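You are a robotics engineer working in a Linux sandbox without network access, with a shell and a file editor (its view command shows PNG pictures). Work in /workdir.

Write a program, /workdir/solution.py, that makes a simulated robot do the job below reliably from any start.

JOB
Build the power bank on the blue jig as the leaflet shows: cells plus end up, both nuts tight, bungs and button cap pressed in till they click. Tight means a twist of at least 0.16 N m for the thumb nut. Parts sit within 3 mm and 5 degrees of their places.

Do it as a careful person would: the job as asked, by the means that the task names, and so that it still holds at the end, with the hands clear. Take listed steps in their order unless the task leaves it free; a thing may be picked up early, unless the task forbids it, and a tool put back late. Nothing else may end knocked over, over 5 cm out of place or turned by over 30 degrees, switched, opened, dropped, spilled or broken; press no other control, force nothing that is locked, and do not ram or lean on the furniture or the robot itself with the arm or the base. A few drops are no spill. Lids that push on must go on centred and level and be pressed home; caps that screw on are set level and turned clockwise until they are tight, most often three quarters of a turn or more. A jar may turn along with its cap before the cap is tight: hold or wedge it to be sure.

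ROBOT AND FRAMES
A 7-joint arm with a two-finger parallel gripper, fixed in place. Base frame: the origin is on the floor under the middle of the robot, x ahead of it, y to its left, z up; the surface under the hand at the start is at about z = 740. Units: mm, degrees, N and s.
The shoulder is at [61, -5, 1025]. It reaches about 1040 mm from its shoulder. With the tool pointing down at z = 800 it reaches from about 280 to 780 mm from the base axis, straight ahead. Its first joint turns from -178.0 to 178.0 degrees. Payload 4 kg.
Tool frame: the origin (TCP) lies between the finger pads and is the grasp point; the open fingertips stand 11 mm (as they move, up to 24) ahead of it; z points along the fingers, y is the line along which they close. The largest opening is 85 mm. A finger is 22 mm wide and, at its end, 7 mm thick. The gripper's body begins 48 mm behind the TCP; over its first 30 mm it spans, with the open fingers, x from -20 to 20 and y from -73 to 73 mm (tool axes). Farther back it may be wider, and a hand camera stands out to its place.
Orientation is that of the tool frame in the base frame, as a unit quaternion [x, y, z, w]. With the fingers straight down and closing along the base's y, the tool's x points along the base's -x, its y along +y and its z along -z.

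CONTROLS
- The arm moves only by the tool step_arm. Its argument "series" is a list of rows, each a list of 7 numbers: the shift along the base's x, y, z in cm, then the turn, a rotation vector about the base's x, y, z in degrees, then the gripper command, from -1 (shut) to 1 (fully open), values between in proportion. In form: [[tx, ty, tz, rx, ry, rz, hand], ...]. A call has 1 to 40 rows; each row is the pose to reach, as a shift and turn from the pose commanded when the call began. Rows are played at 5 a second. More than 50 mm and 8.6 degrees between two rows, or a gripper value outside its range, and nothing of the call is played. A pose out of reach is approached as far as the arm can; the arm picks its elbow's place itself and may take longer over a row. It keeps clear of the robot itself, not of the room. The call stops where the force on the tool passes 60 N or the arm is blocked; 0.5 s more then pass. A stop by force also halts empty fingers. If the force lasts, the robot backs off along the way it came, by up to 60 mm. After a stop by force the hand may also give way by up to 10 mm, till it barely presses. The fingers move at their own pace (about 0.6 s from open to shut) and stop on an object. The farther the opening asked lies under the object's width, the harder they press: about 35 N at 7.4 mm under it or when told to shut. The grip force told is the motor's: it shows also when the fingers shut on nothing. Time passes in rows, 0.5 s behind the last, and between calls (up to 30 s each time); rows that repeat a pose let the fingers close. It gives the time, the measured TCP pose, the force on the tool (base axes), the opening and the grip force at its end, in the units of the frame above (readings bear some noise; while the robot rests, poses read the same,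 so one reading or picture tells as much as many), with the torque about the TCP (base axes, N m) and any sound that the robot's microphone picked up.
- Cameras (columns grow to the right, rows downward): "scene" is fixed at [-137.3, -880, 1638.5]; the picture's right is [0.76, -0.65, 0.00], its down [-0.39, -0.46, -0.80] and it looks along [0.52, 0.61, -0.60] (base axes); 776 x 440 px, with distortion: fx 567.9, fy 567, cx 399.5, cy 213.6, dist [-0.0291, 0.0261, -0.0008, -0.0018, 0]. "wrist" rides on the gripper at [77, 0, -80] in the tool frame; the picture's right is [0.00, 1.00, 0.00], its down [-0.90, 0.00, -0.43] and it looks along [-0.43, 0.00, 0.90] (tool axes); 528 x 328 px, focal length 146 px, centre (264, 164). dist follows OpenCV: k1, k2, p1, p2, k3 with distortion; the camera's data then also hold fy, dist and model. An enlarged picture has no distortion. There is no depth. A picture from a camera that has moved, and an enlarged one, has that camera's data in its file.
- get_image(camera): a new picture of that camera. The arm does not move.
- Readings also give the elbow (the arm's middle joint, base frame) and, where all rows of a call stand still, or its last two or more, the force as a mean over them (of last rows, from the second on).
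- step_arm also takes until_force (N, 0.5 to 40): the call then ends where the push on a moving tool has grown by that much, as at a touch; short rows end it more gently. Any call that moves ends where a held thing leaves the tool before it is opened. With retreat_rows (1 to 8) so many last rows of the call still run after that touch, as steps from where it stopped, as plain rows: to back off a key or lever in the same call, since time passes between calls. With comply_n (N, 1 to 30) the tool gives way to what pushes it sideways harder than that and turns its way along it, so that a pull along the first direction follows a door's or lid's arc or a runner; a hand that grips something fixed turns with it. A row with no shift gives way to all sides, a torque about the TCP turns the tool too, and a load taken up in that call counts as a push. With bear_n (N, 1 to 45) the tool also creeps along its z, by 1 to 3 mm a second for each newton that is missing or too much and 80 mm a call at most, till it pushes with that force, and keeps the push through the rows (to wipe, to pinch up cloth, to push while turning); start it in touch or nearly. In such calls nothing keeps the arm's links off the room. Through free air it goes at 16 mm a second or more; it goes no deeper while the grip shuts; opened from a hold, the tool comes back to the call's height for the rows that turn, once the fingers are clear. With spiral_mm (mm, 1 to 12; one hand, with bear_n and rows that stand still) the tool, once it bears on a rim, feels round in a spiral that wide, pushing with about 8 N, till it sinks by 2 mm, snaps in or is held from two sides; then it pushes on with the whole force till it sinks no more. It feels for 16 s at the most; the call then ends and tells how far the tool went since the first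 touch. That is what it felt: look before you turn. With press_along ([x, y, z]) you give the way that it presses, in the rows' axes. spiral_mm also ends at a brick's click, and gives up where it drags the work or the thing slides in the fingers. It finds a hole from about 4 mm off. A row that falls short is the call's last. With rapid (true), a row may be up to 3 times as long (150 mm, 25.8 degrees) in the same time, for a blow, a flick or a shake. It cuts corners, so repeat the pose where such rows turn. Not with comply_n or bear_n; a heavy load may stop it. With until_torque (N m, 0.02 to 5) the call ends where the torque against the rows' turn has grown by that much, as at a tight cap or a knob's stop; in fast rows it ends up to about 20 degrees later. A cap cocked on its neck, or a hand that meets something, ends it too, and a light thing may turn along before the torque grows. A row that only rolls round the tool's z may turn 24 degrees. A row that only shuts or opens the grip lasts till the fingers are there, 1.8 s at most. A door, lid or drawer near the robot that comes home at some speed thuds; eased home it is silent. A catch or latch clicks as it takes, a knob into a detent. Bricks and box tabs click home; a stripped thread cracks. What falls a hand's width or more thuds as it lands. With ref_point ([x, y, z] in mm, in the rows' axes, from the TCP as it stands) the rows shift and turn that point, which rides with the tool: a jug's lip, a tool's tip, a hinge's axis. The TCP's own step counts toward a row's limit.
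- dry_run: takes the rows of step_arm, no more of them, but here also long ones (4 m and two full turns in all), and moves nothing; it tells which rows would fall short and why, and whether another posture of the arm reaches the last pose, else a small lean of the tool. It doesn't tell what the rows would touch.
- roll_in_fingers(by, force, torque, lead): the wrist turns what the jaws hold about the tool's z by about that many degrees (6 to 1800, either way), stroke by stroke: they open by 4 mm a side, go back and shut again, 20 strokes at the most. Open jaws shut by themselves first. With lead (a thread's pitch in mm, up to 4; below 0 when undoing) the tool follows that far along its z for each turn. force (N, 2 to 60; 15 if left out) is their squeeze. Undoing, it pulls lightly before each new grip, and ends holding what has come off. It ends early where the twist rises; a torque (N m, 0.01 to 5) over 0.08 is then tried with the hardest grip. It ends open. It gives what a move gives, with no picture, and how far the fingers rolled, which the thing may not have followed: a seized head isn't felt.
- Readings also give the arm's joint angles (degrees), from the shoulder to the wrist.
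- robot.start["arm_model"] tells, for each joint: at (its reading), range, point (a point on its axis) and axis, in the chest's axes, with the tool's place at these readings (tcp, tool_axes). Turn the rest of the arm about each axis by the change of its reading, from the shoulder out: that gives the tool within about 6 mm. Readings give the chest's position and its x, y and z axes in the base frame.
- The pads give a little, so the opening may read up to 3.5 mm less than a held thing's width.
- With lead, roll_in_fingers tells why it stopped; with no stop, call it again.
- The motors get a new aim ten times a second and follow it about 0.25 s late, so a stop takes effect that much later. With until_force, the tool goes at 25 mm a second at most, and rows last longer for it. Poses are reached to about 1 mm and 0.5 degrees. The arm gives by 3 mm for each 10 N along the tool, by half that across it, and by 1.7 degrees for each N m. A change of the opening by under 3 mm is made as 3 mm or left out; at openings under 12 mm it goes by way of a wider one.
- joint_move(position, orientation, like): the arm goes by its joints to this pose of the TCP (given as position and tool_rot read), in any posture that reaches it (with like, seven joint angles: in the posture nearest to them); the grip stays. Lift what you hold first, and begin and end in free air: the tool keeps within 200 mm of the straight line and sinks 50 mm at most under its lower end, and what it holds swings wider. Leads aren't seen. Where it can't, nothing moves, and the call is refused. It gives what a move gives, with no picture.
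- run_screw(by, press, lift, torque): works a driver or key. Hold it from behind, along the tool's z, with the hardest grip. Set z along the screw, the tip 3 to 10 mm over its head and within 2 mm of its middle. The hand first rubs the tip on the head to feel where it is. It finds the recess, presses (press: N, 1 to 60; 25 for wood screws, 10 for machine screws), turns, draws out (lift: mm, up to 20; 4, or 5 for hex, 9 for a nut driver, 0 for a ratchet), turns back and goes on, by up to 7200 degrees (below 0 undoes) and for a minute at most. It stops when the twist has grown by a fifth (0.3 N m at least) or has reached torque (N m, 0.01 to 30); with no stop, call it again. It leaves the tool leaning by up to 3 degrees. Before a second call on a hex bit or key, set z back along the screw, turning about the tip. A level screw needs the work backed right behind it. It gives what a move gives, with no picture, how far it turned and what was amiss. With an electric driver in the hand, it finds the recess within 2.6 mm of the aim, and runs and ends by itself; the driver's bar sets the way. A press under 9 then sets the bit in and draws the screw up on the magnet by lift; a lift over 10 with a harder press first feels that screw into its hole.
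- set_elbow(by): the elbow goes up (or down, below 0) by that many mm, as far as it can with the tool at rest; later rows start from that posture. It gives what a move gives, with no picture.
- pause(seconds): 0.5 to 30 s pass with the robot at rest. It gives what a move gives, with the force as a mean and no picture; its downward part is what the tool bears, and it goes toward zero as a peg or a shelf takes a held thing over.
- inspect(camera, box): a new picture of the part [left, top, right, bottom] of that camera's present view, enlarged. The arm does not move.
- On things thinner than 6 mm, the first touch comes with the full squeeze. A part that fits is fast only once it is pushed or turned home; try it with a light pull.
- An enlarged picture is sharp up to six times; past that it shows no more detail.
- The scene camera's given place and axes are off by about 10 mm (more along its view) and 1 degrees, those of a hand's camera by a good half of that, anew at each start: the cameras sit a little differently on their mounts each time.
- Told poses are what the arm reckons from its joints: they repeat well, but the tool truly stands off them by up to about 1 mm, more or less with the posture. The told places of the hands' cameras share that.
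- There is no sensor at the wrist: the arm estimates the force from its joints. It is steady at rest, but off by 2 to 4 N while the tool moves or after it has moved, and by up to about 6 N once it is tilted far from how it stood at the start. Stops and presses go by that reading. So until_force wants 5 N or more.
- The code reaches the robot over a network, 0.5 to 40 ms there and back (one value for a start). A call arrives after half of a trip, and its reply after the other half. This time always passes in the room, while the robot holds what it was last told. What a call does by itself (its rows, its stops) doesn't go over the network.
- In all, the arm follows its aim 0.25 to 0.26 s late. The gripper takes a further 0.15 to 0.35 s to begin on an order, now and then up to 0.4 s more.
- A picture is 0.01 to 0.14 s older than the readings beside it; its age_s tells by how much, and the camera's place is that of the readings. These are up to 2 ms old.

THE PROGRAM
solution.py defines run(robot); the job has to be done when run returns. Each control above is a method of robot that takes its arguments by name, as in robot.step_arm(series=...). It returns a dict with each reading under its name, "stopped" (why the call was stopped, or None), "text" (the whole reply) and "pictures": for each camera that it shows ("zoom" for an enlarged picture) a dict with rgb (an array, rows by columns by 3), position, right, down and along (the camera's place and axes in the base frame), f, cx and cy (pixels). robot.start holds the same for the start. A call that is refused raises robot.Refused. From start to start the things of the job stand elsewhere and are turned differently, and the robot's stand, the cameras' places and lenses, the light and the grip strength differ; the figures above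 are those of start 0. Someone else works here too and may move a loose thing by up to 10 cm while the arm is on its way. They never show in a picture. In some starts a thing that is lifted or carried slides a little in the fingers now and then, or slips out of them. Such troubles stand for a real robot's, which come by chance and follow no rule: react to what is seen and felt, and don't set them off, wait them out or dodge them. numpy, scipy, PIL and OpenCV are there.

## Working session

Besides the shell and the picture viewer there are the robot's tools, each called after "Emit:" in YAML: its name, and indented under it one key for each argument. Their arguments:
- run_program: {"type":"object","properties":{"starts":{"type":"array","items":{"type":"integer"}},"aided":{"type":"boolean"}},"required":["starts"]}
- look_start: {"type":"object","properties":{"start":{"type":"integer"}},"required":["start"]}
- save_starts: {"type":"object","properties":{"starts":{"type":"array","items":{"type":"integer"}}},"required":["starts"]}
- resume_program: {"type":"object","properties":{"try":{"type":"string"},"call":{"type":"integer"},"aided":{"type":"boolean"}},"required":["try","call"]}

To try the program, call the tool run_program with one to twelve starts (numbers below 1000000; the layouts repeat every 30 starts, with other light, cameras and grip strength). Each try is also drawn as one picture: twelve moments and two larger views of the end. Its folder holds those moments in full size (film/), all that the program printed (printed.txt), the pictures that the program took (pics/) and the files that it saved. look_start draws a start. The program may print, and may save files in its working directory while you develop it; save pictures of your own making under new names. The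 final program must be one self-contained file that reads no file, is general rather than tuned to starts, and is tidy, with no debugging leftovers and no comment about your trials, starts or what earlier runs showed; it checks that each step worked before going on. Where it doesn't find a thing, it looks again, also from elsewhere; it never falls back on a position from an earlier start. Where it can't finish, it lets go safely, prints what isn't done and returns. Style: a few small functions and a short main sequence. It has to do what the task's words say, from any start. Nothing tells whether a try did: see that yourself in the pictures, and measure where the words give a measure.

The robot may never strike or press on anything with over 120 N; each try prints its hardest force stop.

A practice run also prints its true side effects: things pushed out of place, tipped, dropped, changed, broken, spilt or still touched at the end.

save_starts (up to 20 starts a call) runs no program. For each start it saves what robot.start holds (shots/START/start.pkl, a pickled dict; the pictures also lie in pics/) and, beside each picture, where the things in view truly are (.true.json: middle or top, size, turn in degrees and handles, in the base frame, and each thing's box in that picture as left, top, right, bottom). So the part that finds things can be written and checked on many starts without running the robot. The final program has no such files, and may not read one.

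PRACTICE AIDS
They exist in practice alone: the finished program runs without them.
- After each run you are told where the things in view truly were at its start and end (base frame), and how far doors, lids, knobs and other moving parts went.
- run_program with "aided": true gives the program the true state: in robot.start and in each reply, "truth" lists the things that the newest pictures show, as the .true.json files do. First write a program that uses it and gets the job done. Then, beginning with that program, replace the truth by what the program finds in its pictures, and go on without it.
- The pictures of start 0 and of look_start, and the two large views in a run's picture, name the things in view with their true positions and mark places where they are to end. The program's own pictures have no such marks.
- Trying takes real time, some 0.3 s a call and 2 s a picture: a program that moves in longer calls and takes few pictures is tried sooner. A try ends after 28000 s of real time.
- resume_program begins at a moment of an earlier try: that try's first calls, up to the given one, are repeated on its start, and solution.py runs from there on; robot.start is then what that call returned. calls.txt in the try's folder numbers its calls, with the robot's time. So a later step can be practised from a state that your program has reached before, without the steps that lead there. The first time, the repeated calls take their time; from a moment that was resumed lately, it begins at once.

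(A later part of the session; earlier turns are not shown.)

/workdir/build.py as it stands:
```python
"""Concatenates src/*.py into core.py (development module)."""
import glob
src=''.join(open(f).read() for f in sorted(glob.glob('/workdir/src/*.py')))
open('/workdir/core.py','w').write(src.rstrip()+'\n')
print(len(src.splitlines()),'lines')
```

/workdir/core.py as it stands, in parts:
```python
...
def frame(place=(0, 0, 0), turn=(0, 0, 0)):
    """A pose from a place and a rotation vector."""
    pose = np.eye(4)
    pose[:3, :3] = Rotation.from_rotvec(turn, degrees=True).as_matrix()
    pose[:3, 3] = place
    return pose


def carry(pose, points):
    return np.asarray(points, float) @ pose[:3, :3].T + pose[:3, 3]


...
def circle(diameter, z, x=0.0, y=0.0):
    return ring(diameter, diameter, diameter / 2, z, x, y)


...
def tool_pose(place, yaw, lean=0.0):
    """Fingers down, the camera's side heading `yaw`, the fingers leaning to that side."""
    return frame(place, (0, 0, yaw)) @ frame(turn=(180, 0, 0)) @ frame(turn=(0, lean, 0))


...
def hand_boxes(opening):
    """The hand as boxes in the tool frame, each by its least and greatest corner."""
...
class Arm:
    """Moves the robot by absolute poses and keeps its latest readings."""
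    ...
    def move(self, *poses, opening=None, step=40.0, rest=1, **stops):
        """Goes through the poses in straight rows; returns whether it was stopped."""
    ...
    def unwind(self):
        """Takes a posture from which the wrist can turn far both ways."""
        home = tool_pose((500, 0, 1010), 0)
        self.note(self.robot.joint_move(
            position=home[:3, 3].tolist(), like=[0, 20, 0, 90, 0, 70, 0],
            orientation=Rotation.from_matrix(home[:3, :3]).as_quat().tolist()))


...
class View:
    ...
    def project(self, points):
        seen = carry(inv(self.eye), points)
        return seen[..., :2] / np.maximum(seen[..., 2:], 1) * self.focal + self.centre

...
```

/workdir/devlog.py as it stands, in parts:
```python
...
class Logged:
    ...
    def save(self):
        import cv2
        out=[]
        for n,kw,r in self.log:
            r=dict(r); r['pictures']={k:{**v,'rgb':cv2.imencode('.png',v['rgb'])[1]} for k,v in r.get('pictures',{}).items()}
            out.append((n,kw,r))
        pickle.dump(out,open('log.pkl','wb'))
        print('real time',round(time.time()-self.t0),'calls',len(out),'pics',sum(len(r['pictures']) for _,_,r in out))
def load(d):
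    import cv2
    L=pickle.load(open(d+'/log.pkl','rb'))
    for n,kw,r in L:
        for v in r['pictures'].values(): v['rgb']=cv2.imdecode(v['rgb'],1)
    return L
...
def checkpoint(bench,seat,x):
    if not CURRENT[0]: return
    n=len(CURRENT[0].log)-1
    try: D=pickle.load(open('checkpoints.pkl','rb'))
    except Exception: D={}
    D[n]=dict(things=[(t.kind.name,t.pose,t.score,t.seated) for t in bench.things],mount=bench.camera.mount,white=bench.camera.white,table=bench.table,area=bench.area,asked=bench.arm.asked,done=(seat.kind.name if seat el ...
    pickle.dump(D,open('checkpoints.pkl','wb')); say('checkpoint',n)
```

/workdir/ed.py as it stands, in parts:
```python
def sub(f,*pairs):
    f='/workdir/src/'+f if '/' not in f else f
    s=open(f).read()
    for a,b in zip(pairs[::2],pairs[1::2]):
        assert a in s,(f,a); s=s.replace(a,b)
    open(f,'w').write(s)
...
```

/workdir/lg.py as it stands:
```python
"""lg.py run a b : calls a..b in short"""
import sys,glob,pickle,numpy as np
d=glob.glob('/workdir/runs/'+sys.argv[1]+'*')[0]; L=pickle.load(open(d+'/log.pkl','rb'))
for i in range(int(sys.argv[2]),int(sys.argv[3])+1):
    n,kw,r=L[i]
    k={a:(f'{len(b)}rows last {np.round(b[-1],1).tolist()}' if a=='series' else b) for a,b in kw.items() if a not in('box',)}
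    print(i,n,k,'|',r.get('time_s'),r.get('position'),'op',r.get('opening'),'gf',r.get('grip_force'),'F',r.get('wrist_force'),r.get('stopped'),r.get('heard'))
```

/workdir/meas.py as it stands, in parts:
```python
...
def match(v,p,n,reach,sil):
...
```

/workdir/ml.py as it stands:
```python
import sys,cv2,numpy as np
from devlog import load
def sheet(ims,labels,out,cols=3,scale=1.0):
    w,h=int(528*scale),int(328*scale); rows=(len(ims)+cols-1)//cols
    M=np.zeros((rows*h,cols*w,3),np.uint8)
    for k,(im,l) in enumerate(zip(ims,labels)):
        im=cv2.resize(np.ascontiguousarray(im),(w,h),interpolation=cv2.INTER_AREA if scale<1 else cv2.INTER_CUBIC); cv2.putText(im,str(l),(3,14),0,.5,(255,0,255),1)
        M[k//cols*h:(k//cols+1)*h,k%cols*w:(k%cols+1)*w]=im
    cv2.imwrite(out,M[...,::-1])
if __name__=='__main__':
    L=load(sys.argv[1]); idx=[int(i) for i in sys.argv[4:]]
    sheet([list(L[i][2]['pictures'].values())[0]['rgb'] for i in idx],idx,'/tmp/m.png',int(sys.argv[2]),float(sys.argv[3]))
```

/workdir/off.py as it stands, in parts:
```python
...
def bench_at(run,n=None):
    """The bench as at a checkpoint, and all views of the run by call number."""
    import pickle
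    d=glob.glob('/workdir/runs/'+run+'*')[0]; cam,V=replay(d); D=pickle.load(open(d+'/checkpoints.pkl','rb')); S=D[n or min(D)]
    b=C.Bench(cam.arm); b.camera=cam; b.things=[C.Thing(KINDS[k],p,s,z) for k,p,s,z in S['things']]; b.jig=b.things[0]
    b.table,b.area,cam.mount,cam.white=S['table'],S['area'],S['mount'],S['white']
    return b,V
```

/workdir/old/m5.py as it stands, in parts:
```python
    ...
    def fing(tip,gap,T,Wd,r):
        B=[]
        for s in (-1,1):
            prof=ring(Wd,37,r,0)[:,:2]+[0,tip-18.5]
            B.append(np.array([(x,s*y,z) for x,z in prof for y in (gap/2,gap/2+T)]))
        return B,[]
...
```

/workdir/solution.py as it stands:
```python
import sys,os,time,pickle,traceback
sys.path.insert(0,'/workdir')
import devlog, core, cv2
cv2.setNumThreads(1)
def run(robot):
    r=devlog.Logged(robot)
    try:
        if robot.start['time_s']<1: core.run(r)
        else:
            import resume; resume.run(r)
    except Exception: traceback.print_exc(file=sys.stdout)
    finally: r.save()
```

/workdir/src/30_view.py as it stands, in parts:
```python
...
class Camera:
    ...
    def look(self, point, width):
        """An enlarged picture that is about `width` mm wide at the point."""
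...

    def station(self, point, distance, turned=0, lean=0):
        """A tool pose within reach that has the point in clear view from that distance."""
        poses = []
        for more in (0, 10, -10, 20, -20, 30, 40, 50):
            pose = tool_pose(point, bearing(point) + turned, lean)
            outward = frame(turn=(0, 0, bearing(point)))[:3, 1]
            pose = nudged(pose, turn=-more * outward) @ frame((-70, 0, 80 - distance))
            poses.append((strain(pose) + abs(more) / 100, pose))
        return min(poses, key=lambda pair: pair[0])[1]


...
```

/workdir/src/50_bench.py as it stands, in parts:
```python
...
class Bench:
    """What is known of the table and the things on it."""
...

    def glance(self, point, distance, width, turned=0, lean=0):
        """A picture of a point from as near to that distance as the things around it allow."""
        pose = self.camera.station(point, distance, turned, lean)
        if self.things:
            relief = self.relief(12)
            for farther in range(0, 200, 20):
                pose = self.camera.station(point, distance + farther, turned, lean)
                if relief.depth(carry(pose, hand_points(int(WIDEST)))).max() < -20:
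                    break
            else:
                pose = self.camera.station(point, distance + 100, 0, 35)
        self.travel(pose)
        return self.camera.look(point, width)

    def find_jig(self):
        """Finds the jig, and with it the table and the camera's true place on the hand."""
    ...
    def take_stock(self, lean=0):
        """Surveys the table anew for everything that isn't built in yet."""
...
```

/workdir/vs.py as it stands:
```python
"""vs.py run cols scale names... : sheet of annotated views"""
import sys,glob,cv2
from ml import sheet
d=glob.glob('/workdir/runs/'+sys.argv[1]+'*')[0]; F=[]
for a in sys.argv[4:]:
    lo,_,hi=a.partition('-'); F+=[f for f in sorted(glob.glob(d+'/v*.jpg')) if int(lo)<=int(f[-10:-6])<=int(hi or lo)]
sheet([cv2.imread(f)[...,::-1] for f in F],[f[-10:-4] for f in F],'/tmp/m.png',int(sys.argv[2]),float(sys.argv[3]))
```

View /tmp/m.png

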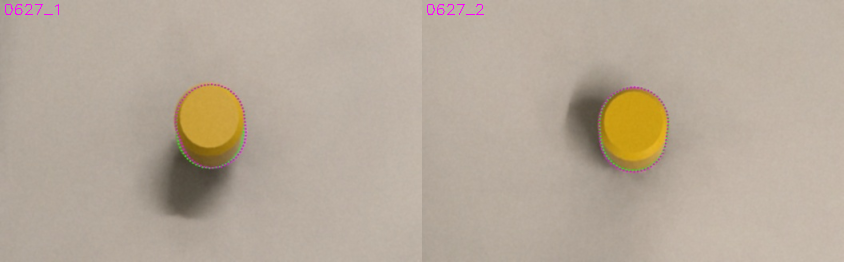

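```bash
cd /workdir; cat > t1.py <<'E'
import sys; sys.path.insert(0,'/workdir')
from off import *
from itertools import product
ims=[];names=[]
for run,ns in (('019_start3',[195,350]),('019_start5',[350]),('019_start1',[90])):
    b,V=bench_at(run); L=load(glob.glob('runs/'+run)[0])
    for n in ns:
        n=min(V,key=lambda k:abs(k-n)); v=V[n]; op=L[n][2]['opening']
        im=cv2.resize(v.raw,None,fx=2,fy=2,interpolation=cv2.INTER_CUBIC)
        im=(255*(im/255.)**0.6).astype(np.uint8)
        for box in C.hand_boxes(op)[:4]:
            P=v.project(C.carry(v.tool,list(product(*box.T))))*2+0.5
            for p in P: cv2.circle(im,tuple((p*16).astype(int)),30,(255,0,255),-1,cv2.LINE_AA,4)
        ims.append(im); names.append(f'{run} {n} {op}')
sheet(ims,names,'/tmp/m.png',2,0.7)
E
rm -f /tmp/m.png; python t1.py
python - <<'E'
import re,glob,numpy as np
for f in sorted(glob.glob('/workdir/runs/019*/trace.txt')):
    L=[l for l in open(f) if '] held' in l]
    for a,b in zip(L[::2],L[1::2]):
        x=[float(t) for t in re.findall(r'-?\d+\.?\d*',b)]; y=[float(t) for t in re.findall(r'-?\d+\.?\d*',a)]
        sx,sy,sz=x[2:5]; perp=0.82*sx+0.57*sz
        if abs(perp)>1.3 or abs(x[6])>3: print(f[-16:-10],a.strip()[:16],'|',b.strip())
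E
```

```text
start1 [62] held 0.44 s | [88] plan 0.34 18.3 [11, 11] drop 0 tool z [0.0, 0.0, -1.0] [0.0, 0.0, -1.0] held [0.0, -0.0, 72.51]
start1 [110] held 0.31  | [120] plan 0.36 18.3 [11, 11] drop 0 tool z [-0.0, 0.0, -1.0] [0.0, 0.0, -1.0] held [0.0, -0.0, 72.51]
start1 [147] held 0.38  | [157] plan 0.56 18.3 [11, 11] drop 0 tool z [0.0, 0.0, -1.0] [0.0, 0.0, -1.0] held [-2.0, -0.0, 72.51]
start1 [185] held 0.54  | [215] plan 4.88 18.3 [11, 11] drop 0 tool z [-0.0, -0.0, -1.0] [0.0, 0.0, -1.0] held [61.0, -0.0, 19.51]
start1 [243] held 0.47  | [253] plan 4.73 18.3 [11, 11] drop 0 tool z [-0.0, -0.0, -1.0] [0.0, 0.0, -1.0] held [61.0, -0.0, 19.51]
start2 [51] plan 10.65  | [64] plan 8.48 26 [11, 11] drop 0 tool z [0.37, 0.0, -0.93] [-0.0, -0.34, -0.94] held [8.21, -0.0, 43.72]
start3 [62] held 0.48 s | [82] plan 0.35 18.3 [11, 11] drop 0 tool z [0.0, -0.01, -1.0] [0.0, -0.0, -1.0] held [0.0, -0.0, 72.51]
start3 [110] held 0.34  | [120] plan 0.29 18.3 [11, 11] drop 0 tool z [-0.0, -0.0, -1.0] [0.0, -0.0, -1.0] held [0.0, -0.0, 72.51]
start3 [147] held 0.35  | [157] plan 0.31 18.3 [11, 11] drop 0 tool z [0.0, -0.01, -1.0] [0.0, -0.0, -1.0] held [0.0, -0.0, 72.51]
start3 [183] held 0.36  | [193] plan 1.37 11.6 [11, 11] drop 0 tool z [0.0, -0.0, -1.0] [0.0, -0.0, -1.0] held [-4.0, -0.0, 53.6]
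start3 [285] held 0.7 s | [343] plan 1.04 11.6 [11, 11] drop 0 tool z [-0.0, -0.0, -1.0] [0.0, -0.0, -1.0] held [-4.0, -0.0, 53.6]
start3 [375] held 0.71  | [385] plan 3.26 11.7 [11, 11] drop 0 tool z [-0.0, 0.0, -1.0] [0.0, -0.0, -1.0] held [0.0, -0.0, 28.6]
start3 [420] held 0.5 s | [485] plan 0.42 24 [11, 11] drop 0 tool z [-0.0, -0.0, -1.0] [0.0, -0.0, -1.0] held [0.0, -0.0, 21.08]
start3 [515] held 0.57  | [526] plan 1.45 32 [11, 11] drop 0 tool z [0.0, -0.0, -1.0] [0.0, -0.0, -1.0] held [0.0, -0.0, 24.72]
start3 [555] held 0.75  | [568] plan 4.99 22.4 [11, 11] drop 0 tool z [0.32, -0.11, -0.94] [-0.09, 0.33, -0.94] held [-4.1, -0.0, 29.64]
start4 [61] held 0.69 s | [78] plan 0.62 18.3 [11, 11] drop 0 tool z [-0.0, -0.0, -1.0] [0.0, -0.0, -1.0] held [0.0, -0.0, 72.51]
start4 [106] held 0.44  | [116] plan 0.32 18.3 [11, 11] drop 0 tool z [0.0, -0.0, -1.0] [0.0, -0.0, -1.0] held [0.0, -0.0, 72.51]
start4 [144] held 0.5 s | [154] plan 0.38 18.3 [11, 11] drop 0 tool z [-0.0, -0.0, -1.0] [0.0, -0.0, -1.0] held [0.0, -0.0, 72.51]
start5 [61] held 0.51 s | [79] plan 0.36 18.3 [11, 11] drop 0 tool z [0.0, 0.0, -1.0] [-0.0, -0.0, -1.0] held [0.0, -0.0, 72.51]
start5 [107] held 0.42  | [117] plan 0.34 18.3 [11, 11] drop 0 tool z [-0.0, 0.0, -1.0] [-0.0, -0.0, -1.0] held [0.0, -0.0, 72.51]
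start5 [145] held 0.37  | [155] plan 0.4 18.3 [11, 11] drop 0 tool z [0.0, 0.0, -1.0] [-0.0, -0.0, -1.0] held [0.0, -0.0, 72.51]
start5 [183] held 0.65  | [193] plan 1.08 11.6 [11, 11] drop 0 tool z [-0.0, 0.0, -1.0] [-0.0, -0.0, -1.0] held [-4.0, -0.0, 53.6]
start5 [221] held 0.7 s | [231] plan 0.53 24 [11, 11] drop 0 tool z [0.0, -0.0, -1.0] [-0.0, -0.0, -1.0] held [0.0, -0.0, 19.28]
start5 [259] held 0.52  | [268] plan 2.11 11.7 [11, 11] drop 0 tool z [0.0, 0.0, -1.0] [-0.0, -0.0, -1.0] held [0.0, -0.0, 25.6]
start5 [276] held 0.49  | [276] held 0.48 shift [1.71, 0.17, -2.42] turn [-0.0, -4.78, 0.0] 11.7
start5 [296] held 0.52  | [307] plan 4.84 32 [11, 11] drop 0 tool z [0.42, 0.49, -0.77] [0.0, 0.64, -0.77] held [-58.49, -0.0, 82.43]
start5 [338] held 0.49  | [348] plan 1.44 22.4 [11, 11] drop 0 tool z [-0.0, 0.0, -1.0] [-0.0, -0.0, -1.0] held [0.0, -0.0, 25.36]
start5 [369] held 0.1 s | [369] held 0.11 shift [-0.29, 0.01, -0.71] turn [0.0, 5.55, 0.0] 13.3
start5 [448] held 0.75  | [478] plan 1.44 22.4 [11, 11] drop 0 tool z [-0.0, -0.0, -1.0] [-0.0, -0.0, -1.0] held [0.0, -0.0, 25.36]
start5 [633] held 0.78  | [650] plan 1.43 22.4 [11, 11] drop 0 tool z [0.0, 0.0, -1.0] [-0.0, -0.0, -1.0] held [0.0, -0.0, 25.36]
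start6 [60] held 0.26 s | [78] plan 0.32 18.3 [11, 11] drop 0 tool z [-0.0, -0.0, -1.0] [-0.0, 0.0, -1.0] held [0.0, -0.0, 72.51]
start6 [106] held 0.42  | [116] plan 0.31 18.3 [11, 11] drop 0 tool z [-0.0, -0.0, -1.0] [-0.0, 0.0, -1.0] held [0.0, -0.0, 72.51]
start6 [143] held 0.32  | [153] plan 0.53 18.3 [11, 11] drop 0 tool z [-0.0, -0.0, -1.0] [-0.0, 0.0, -1.0] held [-2.0, -0.0, 72.51]Traceback (most recent call last):
  File "/workdir/t1.py", line 8, in <module>
    n=min(V,key=lambda k:abs(k-n)); v=V[n]; op=L[n][2]['opening']
                                               ~~~~~~~^^^^^^^^^^^
KeyError: 'opening'
```

View /tmp/m.png

```text
The path /tmp/m.png does not exist. Please provide a valid path.
```

```bash
cd /workdir; sed -i "s/op=L\[n\]\[2\]\['opening'\]/op=L[n-1][2]['opening']/" t1.py; rm -f /tmp/m.png; python t1.py
cat > t_slide.py <<'E'
import re,glob,sys,numpy as np
for f in sorted(glob.glob('/workdir/runs/'+sys.argv[1]+'*/trace.txt')):
    L=[l for l in open(f) if re.match(r'\[\d+\] held',l)]
    for a,b in zip(L[::2],L[1::2]):
        x=[float(t) for t in re.findall(r'-?\d+\.?\d*',b)]
        sx,sy,sz=x[2:5]; perp=0.82*sx+0.57*sz
        if abs(perp)>1.3 or abs(x[6])>3: print(f[-16:-10],a.strip()[:16],'|',b.strip())
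E
python t_slide.py 019
```

```text
start1 [346] held 0.14  | [346] held 0.18 shift [-1.45, -0.28, -1.62] turn [-0.0, 7.75, 0.0] 18.5
start5 [276] held 0.49  | [276] held 0.48 shift [1.71, 0.17, -2.42] turn [-0.0, -4.78, 0.0] 11.7
start5 [369] held 0.1 s | [369] held 0.11 shift [-0.29, 0.01, -0.71] turn [0.0, 5.55, 0.0] 13.3
```

View /tmp/m.png

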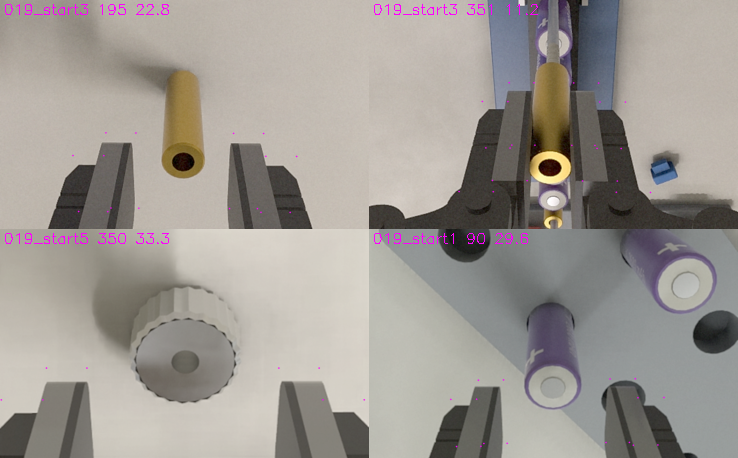

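```bash
cd /workdir; cat ed.py; python - <<'E'
import sys; sys.path.insert(0,'/workdir')
from ed import *
sub('src/30_view.py','def station(self, point, distance, turned=0, lean=0):','def station(self, point, distance, turned=0, lean=0, aside=0):',
 '''"""A tool pose within reach that has the point in clear view from that distance."""''','''"""A tool pose within reach that has the point in clear view, that far ahead and aside."""''',
 'frame((-70, 0, 80 - distance))','frame((-70, aside, 80 - distance))')
sub('src/50_bench.py','def glance(self, point, distance, width, turned=0, lean=0):','def glance(self, point, distance, width, turned=0, lean=0, aside=0):',
 'pose = self.camera.station(point, distance, turned, lean)','pose = self.camera.station(point, distance, turned, lean, aside)',
 'pose = self.camera.station(point, distance + farther, turned, lean)','pose = self.camera.station(point, distance + farther, turned, lean, aside)')
E
python build.py
cat > collect.py <<'E'
import sys,os,time,pickle,traceback
sys.path.insert(0,'/workdir')
import devlog, core as C, cv2, numpy as np
cv2.setNumThreads(1)
def run(robot):
    r=devlog.Logged(robot)
    try:
        arm=C.Arm(r); b=C.Bench(arm); arm.unwind(); b.find_jig()
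        idx={}
        arm.move(C.tool_pose((500,0,960),0))
        for op in (85,60,35,12,85):
            arm.move(opening=op,rest=6); b.camera.look(C.carry(arm.pose,(0,0,10)),op+45); idx.setdefault('fingers',[]).append((len(r.log)-1,arm.opening))
        b.take_stock(); C.checkpoint(b,None,0); seen={}
        for k,t in enumerate(b.things):
            if t.kind.loose:
                seen[t.kind]=seen.get(t.kind,0)+1
                if t.kind is C.CELL and seen[t.kind] not in (1,5,6): continue
                size=max(t.kind.size); d=190+0.3*size
                for lean,aside,dd in ((10,0.9*d,0),(35,0,30),(10,-0.9*d,0)):
                    b.glance(t.middle,d+dd,60+1.7*size,0,lean,aside); idx.setdefault(k,[]).append(len(r.log)-1)
        pickle.dump(idx,open('idx.pkl','wb'))
    except Exception: traceback.print_exc(file=sys.stdout)
    finally: r.save()
E
cp collect.py solution.py
```

```text
def sub(f,*pairs):
    f='/workdir/src/'+f if '/' not in f else f
    s=open(f).read()
    for a,b in zip(pairs[::2],pairs[1::2]):
        assert a in s,(f,a); s=s.replace(a,b)
    open(f,'w').write(s)
def between(f,a,b,new):
    f='/workdir/src/'+f if '/' not in f else f
    s=open(f).read(); i=s.index(a); j=s.index(b,i) if b else len(s)
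    open(f,'w').write(s[:i]+new+s[j:])
1254 lines
```

Emit:
run_program:
  starts: [3,6,7,8,9,11,13,14,16,18]

```text
start 3: the program ran to its end; ended at 297 s after 168 calls; force stops 0; side effects: none; picture: runs/020_start3/film.png
truly, at the start (base frame, mm): cell cradle middle [667.0, 333.0, 800.0], turned -91.0 degrees; round cell middle [316.0, 323.0, 772.0], turned 70.0 degrees; round cell middle [469.0, 432.0, 772.0], turned -148.0 degrees; round cell middle [412.0, 244.0, 772.0], turned -54.0 degrees; round cell middle [427.0, 397.0, 772.0], turned -92.0 degrees; round cell middle [569.0, 360.0, 780.0], turned 116.0 degrees; round cell middle [638.0, 182.0, 772.0], turned -113.0 degrees; brass pillar middle [421.0, 44.0, 763.0], turned 81.0 degrees; nylon spacer middle [420.0, -304.0, 744.0], turned -118.0 degrees; brass pillar middle [437.0, 158.0, 763.0], turned 63.0 degrees; nylon spacer middle [434.0, -343.0, 744.0], turned -89.0 degrees; contact bar middle [523.0, -120.0, 760.0], turned -90.0 degrees; booster board middle [588.0, -120.0, 762.0], turned -90.0 degrees; case sleeve middle [700.0, 479.0, 785.0], turned 8.0 degrees; port lid middle [653.0, -120.0, 760.0], turned -90.0 degrees; thumb nut middle [616.0, -362.0, 746.0], turned -1.0 degrees
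truly, at the end (base frame, mm): cell cradle middle [667.0, 333.0, 800.0], turned -91.0 degrees; round cell middle [316.0, 323.0, 772.0], turned 70.0 degrees; round cell middle [469.0, 432.0, 772.0], turned -148.0 degrees; round cell middle [412.0, 244.0, 772.0], turned -54.0 degrees; round cell middle [427.0, 397.0, 772.0], turned -92.0 degrees; round cell middle [569.0, 360.0, 780.0], turned 116.0 degrees; round cell middle [638.0, 182.0, 772.0], turned -113.0 degrees; brass pillar middle [421.0, 44.0, 763.0], turned 81.0 degrees; nylon spacer middle [420.0, -304.0, 744.0], turned -118.0 degrees; brass pillar middle [437.0, 158.0, 763.0], turned 63.0 degrees; nylon spacer middle [434.0, -343.0, 744.0], turned -89.0 degrees; contact bar middle [523.0, -120.0, 760.0], turned -90.0 degrees; booster board middle [588.0, -120.0, 762.0], turned -90.0 degrees; case sleeve middle [700.0, 479.0, 785.0], turned 8.0 degrees; port lid middle [653.0, -120.0, 760.0], turned -90.0 degrees; thumb nut middle [616.0, -362.0, 746.0], turned -1.0 degrees
real time 492 calls 169 pics 78

start 6: the program ran to its end; ended at 311 s after 173 calls; force stops 0; side effects: none; picture: runs/020_start6/film.png
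truly, at the start (base frame, mm): cell cradle middle [684.0, 199.0, 800.0], turned -174.0 degrees; round cell middle [378.0, 441.0, 772.0], turned 87.0 degrees; round cell middle [353.0, 252.0, 772.0], turned 41.0 degrees; round cell middle [421.0, 330.0, 772.0], turned -102.0 degrees; round cell middle [699.0, 530.0, 772.0], turned -56.0 degrees; round cell middle [465.0, 322.0, 772.0], turned 89.0 degrees; round cell middle [682.0, 109.0, 772.0], turned 180.0 degrees; brass pillar middle [422.0, 166.0, 763.0], turned -92.0 degrees; nylon spacer middle [482.0, -147.0, 744.0], turned 51.0 degrees; brass pillar middle [805.0, 463.0, 763.0], turned -44.0 degrees; contact bar middle [557.0, -146.0, 760.0], turned -94.0 degrees; booster board middle [622.0, -150.0, 762.0], turned -94.0 degrees; case sleeve middle [640.0, 376.0, 785.0], turned -109.0 degrees; port lid middle [687.0, -154.0, 760.0], turned -94.0 degrees; thumb nut middle [412.0, -89.0, 746.0], turned -111.0 degrees; thumb nut middle [624.0, 19.0, 746.0], turned -20.0 degrees
truly, at the end (base frame, mm): cell cradle middle [684.0, 199.0, 800.0], turned -174.0 degrees; round cell middle [378.0, 441.0, 772.0], turned 87.0 degrees; round cell middle [353.0, 252.0, 772.0], turned 41.0 degrees; round cell middle [421.0, 330.0, 772.0], turned -102.0 degrees; round cell middle [699.0, 530.0, 772.0], turned -56.0 degrees; round cell middle [465.0, 322.0, 772.0], turned 89.0 degrees; round cell middle [682.0, 109.0, 772.0], turned 180.0 degrees; brass pillar middle [422.0, 166.0, 763.0], turned -92.0 degrees; nylon spacer middle [482.0, -147.0, 744.0], turned 51.0 degrees; brass pillar middle [805.0, 463.0, 763.0], turned -44.0 degrees; contact bar middle [557.0, -146.0, 760.0], turned -94.0 degrees; booster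 board middle [622.0, -150.0, 762.0], turned -94.0 degrees; case sleeve middle [640.0, 376.0, 785.0], turned -109.0 degrees; port lid middle [687.0, -154.0, 760.0], turned -94.0 degrees; thumb nut middle [412.0, -89.0, 746.0], turned -111.0 degrees; thumb nut middle [624.0, 19.0, 746.0], turned -20.0 degrees
real time 490 calls 174 pics 78

start 7: the program ran to its end; ended at 297 s after 169 calls; force stops 0; side effects: none; picture: runs/020_start7/film.png
truly, at the start (base frame, mm): cell cradle middle [682.0, 270.0, 800.0], turned 12.0 degrees; round cell middle [350.0, 265.0, 772.0], turned 52.0 degrees; round cell middle [469.0, 218.0, 772.0], turned -136.0 degrees; round cell middle [622.0, 438.0, 772.0], turned -109.0 degrees; round cell middle [631.0, 351.0, 772.0], turned -10.0 degrees; round cell middle [715.0, 83.0, 772.0], turned -161.0 degrees; brass pillar middle [376.0, 327.0, 763.0], turned -129.0 degrees; nylon spacer middle [364.0, -83.0, 746.0], turned 105.0 degrees; brass pillar middle [667.0, 21.0, 763.0], turned -160.0 degrees; nylon spacer middle [697.0, -9.0, 744.0], turned -104.0 degrees; contact bar middle [432.0, -150.0, 760.0], turned -76.0 degrees; booster board middle [495.0, -135.0, 762.0], turned -76.0 degrees; case sleeve middle [723.0, 412.0, 785.0], turned -106.0 degrees; port lid middle [558.0, -119.0, 760.0], turned -76.0 degrees; thumb nut middle [690.0, -187.0, 746.0], turned -100.0 degrees; thumb nut middle [847.0, -264.0, 746.0], turned -17.0 degrees
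truly, at the end (base frame, mm): cell cradle middle [682.0, 270.0, 800.0], turned 12.0 degrees; round cell middle [345.0, 395.0, 772.0], turned 119.0 degrees; round cell middle [350.0, 265.0, 772.0], turned 52.0 degrees; round cell middle [469.0, 218.0, 772.0], turned -136.0 degrees; round cell middle [622.0, 438.0, 772.0], turned -109.0 degrees; round cell middle [631.0, 351.0, 772.0], turned -10.0 degrees; round cell middle [715.0, 83.0, 772.0], turned -161.0 degrees; brass pillar middle [376.0, 327.0, 763.0], turned -129.0 degrees; nylon spacer middle [364.0, -83.0, 746.0], turned 105.0 degrees; brass pillar middle [667.0, 21.0, 763.0], turned -160.0 degrees; nylon spacer middle [697.0, -9.0, 744.0], turned -104.0 degrees; contact bar middle [432.0, -150.0, 760.0], turned -76.0 degrees; booster board middle [495.0, -135.0, 762.0], turned -76.0 degrees; case sleeve middle [723.0, 412.0, 785.0], turned -106.0 degrees; port lid middle [558.0, -119.0, 760.0], turned -76.0 degrees; thumb nut middle [690.0, -187.0, 746.0], turned -100.0 degrees
real time 502 calls 170 pics 78

start 8: the program ran to its end; ended at 318 s after 170 calls; force stops 0; side effects: none; picture: runs/020_start8/film.png
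truly, at the start (base frame, mm): cell cradle middle [666.0, 458.0, 800.0], turned -73.0 degrees; round cell middle [383.0, 439.0, 772.0], turned 170.0 degrees; round cell middle [316.0, 422.0, 772.0], turned -49.0 degrees; round cell middle [511.0, 430.0, 780.0], turned 10.0 degrees; round cell middle [430.0, 597.0, 772.0], turned 63.0 degrees; round cell middle [596.0, 479.0, 772.0], turned -21.0 degrees; round cell middle [682.0, 304.0, 772.0], turned -5.0 degrees; brass pillar middle [385.0, 177.0, 763.0], turned 163.0 degrees; nylon spacer middle [345.0, 1.0, 744.0], turned -173.0 degrees; brass pillar middle [439.0, 476.0, 763.0], turned 38.0 degrees; nylon spacer middle [392.0, -201.0, 744.0], turned -18.0 degrees; contact bar middle [523.0, -20.0, 760.0], turned -90.0 degrees; booster board middle [588.0, -20.0, 762.0], turned -90.0 degrees; case sleeve middle [802.0, 568.0, 785.0], turned 39.0 degrees; port lid middle [653.0, -20.0, 760.0], turned -90.0 degrees; thumb nut middle [625.0, 255.0, 746.0], turned -158.0 degrees
truly, at the end (base frame, mm): cell cradle middle [666.0, 458.0, 800.0], turned -73.0 degrees; round cell middle [383.0, 439.0, 772.0], turned 170.0 degrees; round cell middle [316.0, 422.0, 772.0], turned -49.0 degrees; round cell middle [511.0, 430.0, 780.0], turned 10.0 degrees; round cell middle [430.0, 597.0, 772.0], turned 63.0 degrees; round cell middle [596.0, 479.0, 772.0], turned -21.0 degrees; brass pillar middle [385.0, 177.0, 763.0], turned 163.0 degrees; nylon spacer middle [345.0, 1.0, 744.0], turned -173.0 degrees; brass pillar middle [439.0, 476.0, 763.0], turned 38.0 degrees; nylon spacer middle [392.0, -201.0, 744.0], turned -18.0 degrees; contact bar middle [523.0, -20.0, 760.0], turned -90.0 degrees; booster board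 middle [588.0, -20.0, 762.0], turned -90.0 degrees; case sleeve middle [802.0, 568.0, 785.0], turned 39.0 degrees; port lid middle [653.0, -20.0, 760.0], turned -90.0 degrees; thumb nut middle [625.0, 255.0, 746.0], turned -158.0 degrees; thumb nut middle [771.0, -88.0, 746.0], turned -65.0 degrees
real time 493 calls 171 pics 75

start 9: the program ran to its end; ended at 314 s after 172 calls; force stops 0; side effects: none; picture: runs/020_start9/film.png
truly, at the start (base frame, mm): cell cradle middle [703.0, 99.0, 800.0], turned 106.0 degrees; round cell middle [458.0, 486.0, 772.0], turned 124.0 degrees; round cell middle [335.0, 371.0, 772.0], turned -143.0 degrees; round cell middle [452.0, 343.0, 772.0], turned 3.0 degrees; round cell middle [638.0, 508.0, 772.0], turned 166.0 degrees; round cell middle [572.0, 389.0, 780.0], turned 115.0 degrees; round cell middle [734.0, 249.0, 772.0], turned 26.0 degrees; brass pillar middle [434.0, 104.0, 763.0], turned 37.0 degrees; nylon spacer middle [434.0, -253.0, 744.0], turned -29.0 degrees; brass pillar middle [441.0, 193.0, 763.0], turned 73.0 degrees; nylon spacer middle [335.0, -92.0, 744.0], turned 77.0 degrees; contact bar middle [523.0, -120.0, 760.0], turned -90.0 degrees; booster board middle [588.0, -120.0, 762.0], turned -90.0 degrees; case sleeve middle [813.0, 409.0, 785.0], turned -160.0 degrees; port lid middle [653.0, -120.0, 760.0], turned -90.0 degrees; thumb nut middle [785.0, -255.0, 746.0], turned -144.0 degrees
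truly, at the end (base frame, mm): cell cradle middle [703.0, 99.0, 800.0], turned 106.0 degrees; round cell middle [458.0, 486.0, 772.0], turned 124.0 degrees; round cell middle [335.0, 371.0, 772.0], turned -143.0 degrees; round cell middle [452.0, 343.0, 772.0], turned 3.0 degrees; round cell middle [638.0, 508.0, 772.0], turned 166.0 degrees; round cell middle [572.0, 389.0, 780.0], turned 115.0 degrees; round cell middle [734.0, 249.0, 772.0], turned 26.0 degrees; brass pillar middle [434.0, 104.0, 763.0], turned 37.0 degrees; nylon spacer middle [434.0, -253.0, 744.0], turned -29.0 degrees; brass pillar middle [441.0, 193.0, 763.0], turned 73.0 degrees; nylon spacer middle [335.0, -92.0, 744.0], turned 77.0 degrees; contact bar middle [523.0, -120.0, 760.0], turned -90.0 degrees; booster board middle [588.0, -120.0, 762.0], turned -90.0 degrees; case sleeve middle [813.0, 409.0, 785.0], turned -160.0 degrees; port lid middle [653.0, -120.0, 760.0], turned -90.0 degrees; thumb nut middle [785.0, -255.0, 746.0], turned -144.0 degrees
real time 515 calls 173 pics 78

start 11: the program ran to its end; ended at 299 s after 167 calls; force stops 0; side effects: none; picture: runs/020_start11/film.png
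truly, at the start (base frame, mm): cell cradle middle [344.0, 346.0, 800.0], turned 60.0 degrees; round cell middle [630.0, 493.0, 772.0], turned -82.0 degrees; round cell middle [511.0, 480.0, 780.0], turned -40.0 degrees; round cell middle [457.0, 250.0, 772.0], turned 25.0 degrees; round cell middle [535.0, 625.0, 772.0], turned -152.0 degrees; round cell middle [561.0, 480.0, 780.0], turned 110.0 degrees; round cell middle [688.0, 225.0, 772.0], turned -61.0 degrees; brass pillar middle [418.0, 184.0, 763.0], turned -162.0 degrees; nylon spacer middle [730.0, -80.0, 744.0], turned 79.0 degrees; brass pillar middle [461.0, 328.0, 763.0], turned 115.0 degrees; nylon spacer middle [742.0, -282.0, 744.0], turned 30.0 degrees; contact bar middle [523.0, -20.0, 760.0], turned -90.0 degrees; booster board middle [588.0, -20.0, 762.0], turned -90.0 degrees; case sleeve middle [695.0, 533.0, 785.0], turned 98.0 degrees; port lid middle [653.0, -20.0, 760.0], turned -90.0 degrees; thumb nut middle [775.0, -51.0, 746.0], turned -77.0 degrees
truly, at the end (base frame, mm): cell cradle middle [344.0, 346.0, 800.0], turned 60.0 degrees; round cell middle [630.0, 493.0, 772.0], turned -82.0 degrees; round cell middle [457.0, 250.0, 772.0], turned 25.0 degrees; round cell middle [688.0, 225.0, 772.0], turned -61.0 degrees; brass pillar middle [418.0, 184.0, 763.0], turned -162.0 degrees; nylon spacer middle [730.0, -80.0, 744.0], turned 79.0 degrees; brass pillar middle [461.0, 328.0, 763.0], turned 115.0 degrees; nylon spacer middle [742.0, -282.0, 744.0], turned 30.0 degrees; contact bar middle [523.0, -20.0, 760.0], turned -90.0 degrees; booster board middle [588.0, -20.0, 762.0], turned -90.0 degrees; case sleeve middle [695.0, 533.0, 785.0], turned 98.0 degrees; port lid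 middle [653.0, -20.0, 760.0], turned -90.0 degrees; thumb nut middle [775.0, -51.0, 746.0], turned -77.0 degrees; thumb nut middle [688.0, -158.0, 754.0], turned -67.0 degrees; dust bung middle [713.0, -210.0, 746.0], turned 36.0 degrees; dust bung middle [783.0, -205.0, 746.0], turned 118.0 degrees
real time 501 calls 168 pics 78

start 13: the program ran to its end; ended at 314 s after 173 calls; force stops 0; side effects: none; picture: runs/020_start13/film.png
truly, at the start (base frame, mm): cell cradle middle [728.0, 218.0, 800.0], turned 56.0 degrees; round cell middle [451.0, 521.0, 772.0], turned 62.0 degrees; round cell middle [383.0, 304.0, 772.0], turned 116.0 degrees; round cell middle [380.0, 254.0, 772.0], turned 123.0 degrees; round cell middle [668.0, 596.0, 772.0], turned -16.0 degrees; round cell middle [561.0, 430.0, 780.0], turned 110.0 degrees; round cell middle [638.0, 295.0, 772.0], turned 11.0 degrees; brass pillar middle [485.0, 73.0, 763.0], turned 10.0 degrees; nylon spacer middle [444.0, -231.0, 744.0], turned -176.0 degrees; brass pillar middle [646.0, 439.0, 763.0], turned 53.0 degrees; nylon spacer middle [407.0, 31.0, 744.0], turned 138.0 degrees; contact bar middle [558.0, -75.0, 760.0], turned -92.0 degrees; booster board middle [623.0, -78.0, 762.0], turned -92.0 degrees; case sleeve middle [788.0, 509.0, 785.0], turned -151.0 degrees; port lid middle [688.0, -81.0, 760.0], turned -92.0 degrees; thumb nut middle [786.0, -118.0, 746.0], turned -179.0 degrees
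truly, at the end (base frame, mm): cell cradle middle [728.0, 218.0, 800.0], turned 56.0 degrees; round cell middle [451.0, 521.0, 772.0], turned 62.0 degrees; round cell middle [383.0, 304.0, 772.0], turned 116.0 degrees; round cell middle [380.0, 254.0, 772.0], turned 123.0 degrees; round cell middle [668.0, 596.0, 772.0], turned -16.0 degrees; round cell middle [561.0, 430.0, 780.0], turned 110.0 degrees; round cell middle [638.0, 295.0, 772.0], turned 11.0 degrees; brass pillar middle [485.0, 73.0, 763.0], turned 10.0 degrees; nylon spacer middle [444.0, -231.0, 744.0], turned -176.0 degrees; brass pillar middle [646.0, 439.0, 763.0], turned 53.0 degrees; nylon spacer middle [407.0, 31.0, 744.0], turned 138.0 degrees; contact bar middle [558.0, -75.0, 760.0], turned -92.0 degrees; booster board middle [623.0, -78.0, 762.0], turned -92.0 degrees; case sleeve middle [788.0, 509.0, 785.0], turned -151.0 degrees; port lid middle [688.0, -81.0, 760.0], turned -92.0 degrees; thumb nut middle [786.0, -118.0, 746.0], turned -179.0 degrees
real time 524 calls 174 pics 78

start 14: the program ran to its end; ended at 300 s after 167 calls; force stops 0; side effects: none; picture: runs/020_start14/film.png
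truly, at the start (base frame, mm): cell cradle middle [712.0, 105.0, 800.0], turned -81.0 degrees; round cell middle [498.0, 515.0, 772.0], turned 84.0 degrees; round cell middle [413.0, 399.0, 772.0], turned 60.0 degrees; round cell middle [511.0, 330.0, 780.0], turned 10.0 degrees; round cell middle [631.0, 486.0, 772.0], turned -88.0 degrees; round cell middle [742.0, 259.0, 772.0], turned 77.0 degrees; round cell middle [672.0, 324.0, 772.0], turned -27.0 degrees; brass pillar middle [654.0, 372.0, 763.0], turned 52.0 degrees; nylon spacer middle [630.0, -398.0, 744.0], turned -100.0 degrees; brass pillar middle [455.0, 212.0, 763.0], turned -23.0 degrees; nylon spacer middle [418.0, -19.0, 744.0], turned 173.0 degrees; contact bar middle [532.0, -114.0, 760.0], turned -85.0 degrees; booster board middle [597.0, -108.0, 762.0], turned -85.0 degrees; case sleeve middle [754.0, 410.0, 785.0], turned -68.0 degrees; port lid middle [661.0, -103.0, 760.0], turned -85.0 degrees; thumb nut middle [721.0, -390.0, 746.0], turned 148.0 degrees
truly, at the end (base frame, mm): cell cradle middle [712.0, 105.0, 800.0], turned -81.0 degrees; round cell middle [498.0, 515.0, 772.0], turned 84.0 degrees; round cell middle [413.0, 399.0, 772.0], turned 60.0 degrees; round cell middle [511.0, 330.0, 780.0], turned 10.0 degrees; round cell middle [631.0, 486.0, 772.0], turned -88.0 degrees; round cell middle [742.0, 259.0, 772.0], turned 77.0 degrees; round cell middle [672.0, 324.0, 772.0], turned -27.0 degrees; brass pillar middle [654.0, 372.0, 763.0], turned 52.0 degrees; nylon spacer middle [630.0, -398.0, 744.0], turned -100.0 degrees; brass pillar middle [455.0, 212.0, 763.0], turned -23.0 degrees; nylon spacer middle [418.0, -19.0, 744.0], turned 173.0 degrees; contact bar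 middle [532.0, -114.0, 760.0], turned -85.0 degrees; booster board middle [597.0, -108.0, 762.0], turned -85.0 degrees; case sleeve middle [754.0, 410.0, 785.0], turned -68.0 degrees; port lid middle [661.0, -103.0, 760.0], turned -85.0 degrees; thumb nut middle [721.0, -390.0, 746.0], turned 148.0 degrees
real time 504 calls 168 pics 78

start 16: the program ran to its end; ended at 327 s after 173 calls; force stops 0; side effects: none; picture: runs/020_start16/film.png
truly, at the start (base frame, mm): cell cradle middle [637.0, 93.0, 800.0], turned 106.0 degrees; round cell middle [381.0, 498.0, 772.0], turned 53.0 degrees; round cell middle [366.0, 386.0, 772.0], turned 140.0 degrees; round cell middle [471.0, 282.0, 772.0], turned 8.0 degrees; round cell middle [509.0, 473.0, 772.0], turned -133.0 degrees; round cell middle [601.0, 363.0, 780.0], turned 116.0 degrees; round cell middle [738.0, 130.0, 772.0], turned 56.0 degrees; brass pillar middle [421.0, 389.0, 763.0], turned 69.0 degrees; brass pillar middle [556.0, 507.0, 763.0], turned 164.0 degrees; nylon spacer middle [287.0, 6.0, 744.0], turned -22.0 degrees; contact bar middle [523.0, -120.0, 760.0], turned -90.0 degrees; booster board middle [588.0, -120.0, 762.0], turned -90.0 degrees; case sleeve middle [719.0, 401.0, 785.0], turned -84.0 degrees; port lid middle [653.0, -120.0, 760.0], turned -90.0 degrees; thumb nut middle [415.0, -260.0, 746.0], turned -80.0 degrees; thumb nut middle [826.0, -294.0, 746.0], turned 76.0 degrees
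truly, at the end (base frame, mm): cell cradle middle [637.0, 93.0, 800.0], turned 106.0 degrees; round cell middle [381.0, 498.0, 772.0], turned 53.0 degrees; round cell middle [366.0, 386.0, 772.0], turned 140.0 degrees; round cell middle [471.0, 282.0, 772.0], turned 8.0 degrees; round cell middle [509.0, 473.0, 772.0], turned -133.0 degrees; round cell middle [601.0, 363.0, 780.0], turned 116.0 degrees; round cell middle [738.0, 130.0, 772.0], turned 56.0 degrees; brass pillar middle [421.0, 389.0, 763.0], turned 69.0 degrees; nylon spacer middle [624.0, -262.0, 752.0], turned -20.0 degrees; brass pillar middle [556.0, 507.0, 763.0], turned 164.0 degrees; nylon spacer middle [287.0, 6.0, 744.0], turned -22.0 degrees; contact bar middle [523.0, -120.0, 760.0], turned -90.0 degrees; booster board middle [588.0, -120.0, 762.0], turned -90.0 degrees; case sleeve middle [719.0, 401.0, 785.0], turned -84.0 degrees; port lid middle [653.0, -120.0, 760.0], turned -90.0 degrees; thumb nut middle [415.0, -260.0, 746.0], turned -80.0 degrees
real time 525 calls 174 pics 78

start 18: the program ran to its end; ended at 302 s after 167 calls; force stops 0; side effects: none; picture: runs/020_start18/film.png
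truly, at the start (base frame, mm): cell cradle middle [704.0, -12.0, 800.0], turned -142.0 degrees; round cell middle [477.0, 295.0, 772.0], turned 55.0 degrees; round cell middle [526.0, 173.0, 780.0], turned -40.0 degrees; round cell middle [411.0, -93.0, 772.0], turned 8.0 degrees; round cell middle [816.0, 218.0, 772.0], turned 148.0 degrees; round cell middle [577.0, 122.0, 780.0], turned -68.0 degrees; round cell middle [566.0, 23.0, 772.0], turned -118.0 degrees; brass pillar middle [402.0, 8.0, 763.0], turned -79.0 degrees; nylon spacer middle [416.0, -257.0, 744.0], turned 78.0 degrees; nylon spacer middle [594.0, -517.0, 752.0], turned -56.0 degrees; contact bar middle [473.0, -336.0, 760.0], turned -92.0 degrees; booster board middle [538.0, -338.0, 762.0], turned -92.0 degrees; case sleeve middle [696.0, 167.0, 785.0], turned 144.0 degrees; port lid middle [603.0, -340.0, 760.0], turned -92.0 degrees; thumb nut middle [652.0, -143.0, 746.0], turned 11.0 degrees; thumb nut middle [632.0, -461.0, 754.0], turned 56.0 degrees
truly, at the end (base frame, mm): cell cradle middle [704.0, -12.0, 800.0], turned -142.0 degrees; round cell middle [526.0, 173.0, 780.0], turned -40.0 degrees; round cell middle [411.0, -93.0, 772.0], turned 8.0 degrees; round cell middle [816.0, 218.0, 772.0], turned 148.0 degrees; round cell middle [577.0, 122.0, 780.0], turned -68.0 degrees; round cell middle [566.0, 23.0, 772.0], turned -118.0 degrees; brass pillar middle [402.0, 8.0, 763.0], turned -79.0 degrees; nylon spacer middle [416.0, -257.0, 744.0], turned 78.0 degrees; nylon spacer middle [594.0, -517.0, 752.0], turned -56.0 degrees; contact bar middle [473.0, -336.0, 760.0], turned -92.0 degrees; booster board middle [538.0, -338.0, 762.0], turned -92.0 degrees; case sleeve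 middle [696.0, 167.0, 785.0], turned 144.0 degrees; port lid middle [603.0, -340.0, 760.0], turned -92.0 degrees; thumb nut middle [652.0, -143.0, 746.0], turned 11.0 degrees; thumb nut middle [632.0, -461.0, 754.0], turned 56.0 degrees; dust bung middle [805.0, -301.0, 746.0], turned 150.0 degrees
real time 461 calls 168 pics 78
```

```bash
cd /workdir; cat > t_fing.py <<'E'
import sys,pickle; sys.path.insert(0,'/workdir')
from off import *
from itertools import product
S=(3,6,7,8,9,11,13,14,16,18); D={}
for s in S:
    b,V=bench_at(f'020_start{s}'+''); 
    d=f'runs/020_start{s}'; idx=pickle.load(open(d+'/idx.pkl','rb'))
    D[s]=(b.camera.mount,[(V[n].raw,V[n].focal,V[n].centre,op) for n,op in idx['fingers']])
    print(s,[op for n,op in idx['fingers']],[round(V[n].focal) for n,op in idx['fingers']])
pickle.dump(D,open('/tmp/fing.pkl','wb'))
sheet([(255*(D[s][1][k][0]/255.)**0.7).astype(np.uint8) for s in (3,7) for k in (0,2,3)],['']*6,'/tmp/m.png',3,0.85)
E
sed -i "s#d=glob.glob('/workdir/runs/'+run+'\*')\[0\]; cam,V#d=sorted(glob.glob('/workdir/runs/'+run+'*'))[0]; cam,V#" off.py; sed -i "s#d=glob.glob('/workdir/runs/'+sys.argv\[1\]+'\*')\[0\]#d=sorted(glob.glob('/workdir/runs/'+sys.argv[1]+'*'))[0]#" vs.py lg.py
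rm -f /tmp/m.png; python t_fing.py
```

```text
3 [85.2, 60.4, 35.2, 12.4, 85.2] [458, 568, 745, 1018, 458]
6 [85.2, 60.4, 35.2, 12.4, 85.2] [453, 561, 737, 1018, 453]
7 [84.8, 60.0, 34.8, 12.0, 84.8] [458, 567, 744, 1020, 458]
8 [85.1, 60.5, 35.2, 12.5, 85.1] [500, 620, 814, 1018, 500]
9 [85.3, 60.3, 35.1, 12.5, 85.3] [494, 612, 803, 1020, 494]
11 [84.8, 59.9, 34.7, 12.0, 85.1] [479, 593, 778, 1018, 479]
13 [85.1, 60.4, 35.3, 12.5, 85.1] [456, 565, 742, 1018, 456]
14 [85.3, 60.3, 35.1, 12.5, 85.3] [480, 595, 780, 1020, 480]
16 [85.1, 60.5, 35.3, 12.3, 85.1] [480, 595, 780, 1018, 480]
18 [85.3, 60.5, 35.3, 12.4, 85.3] [482, 598, 784, 1020, 482]
```

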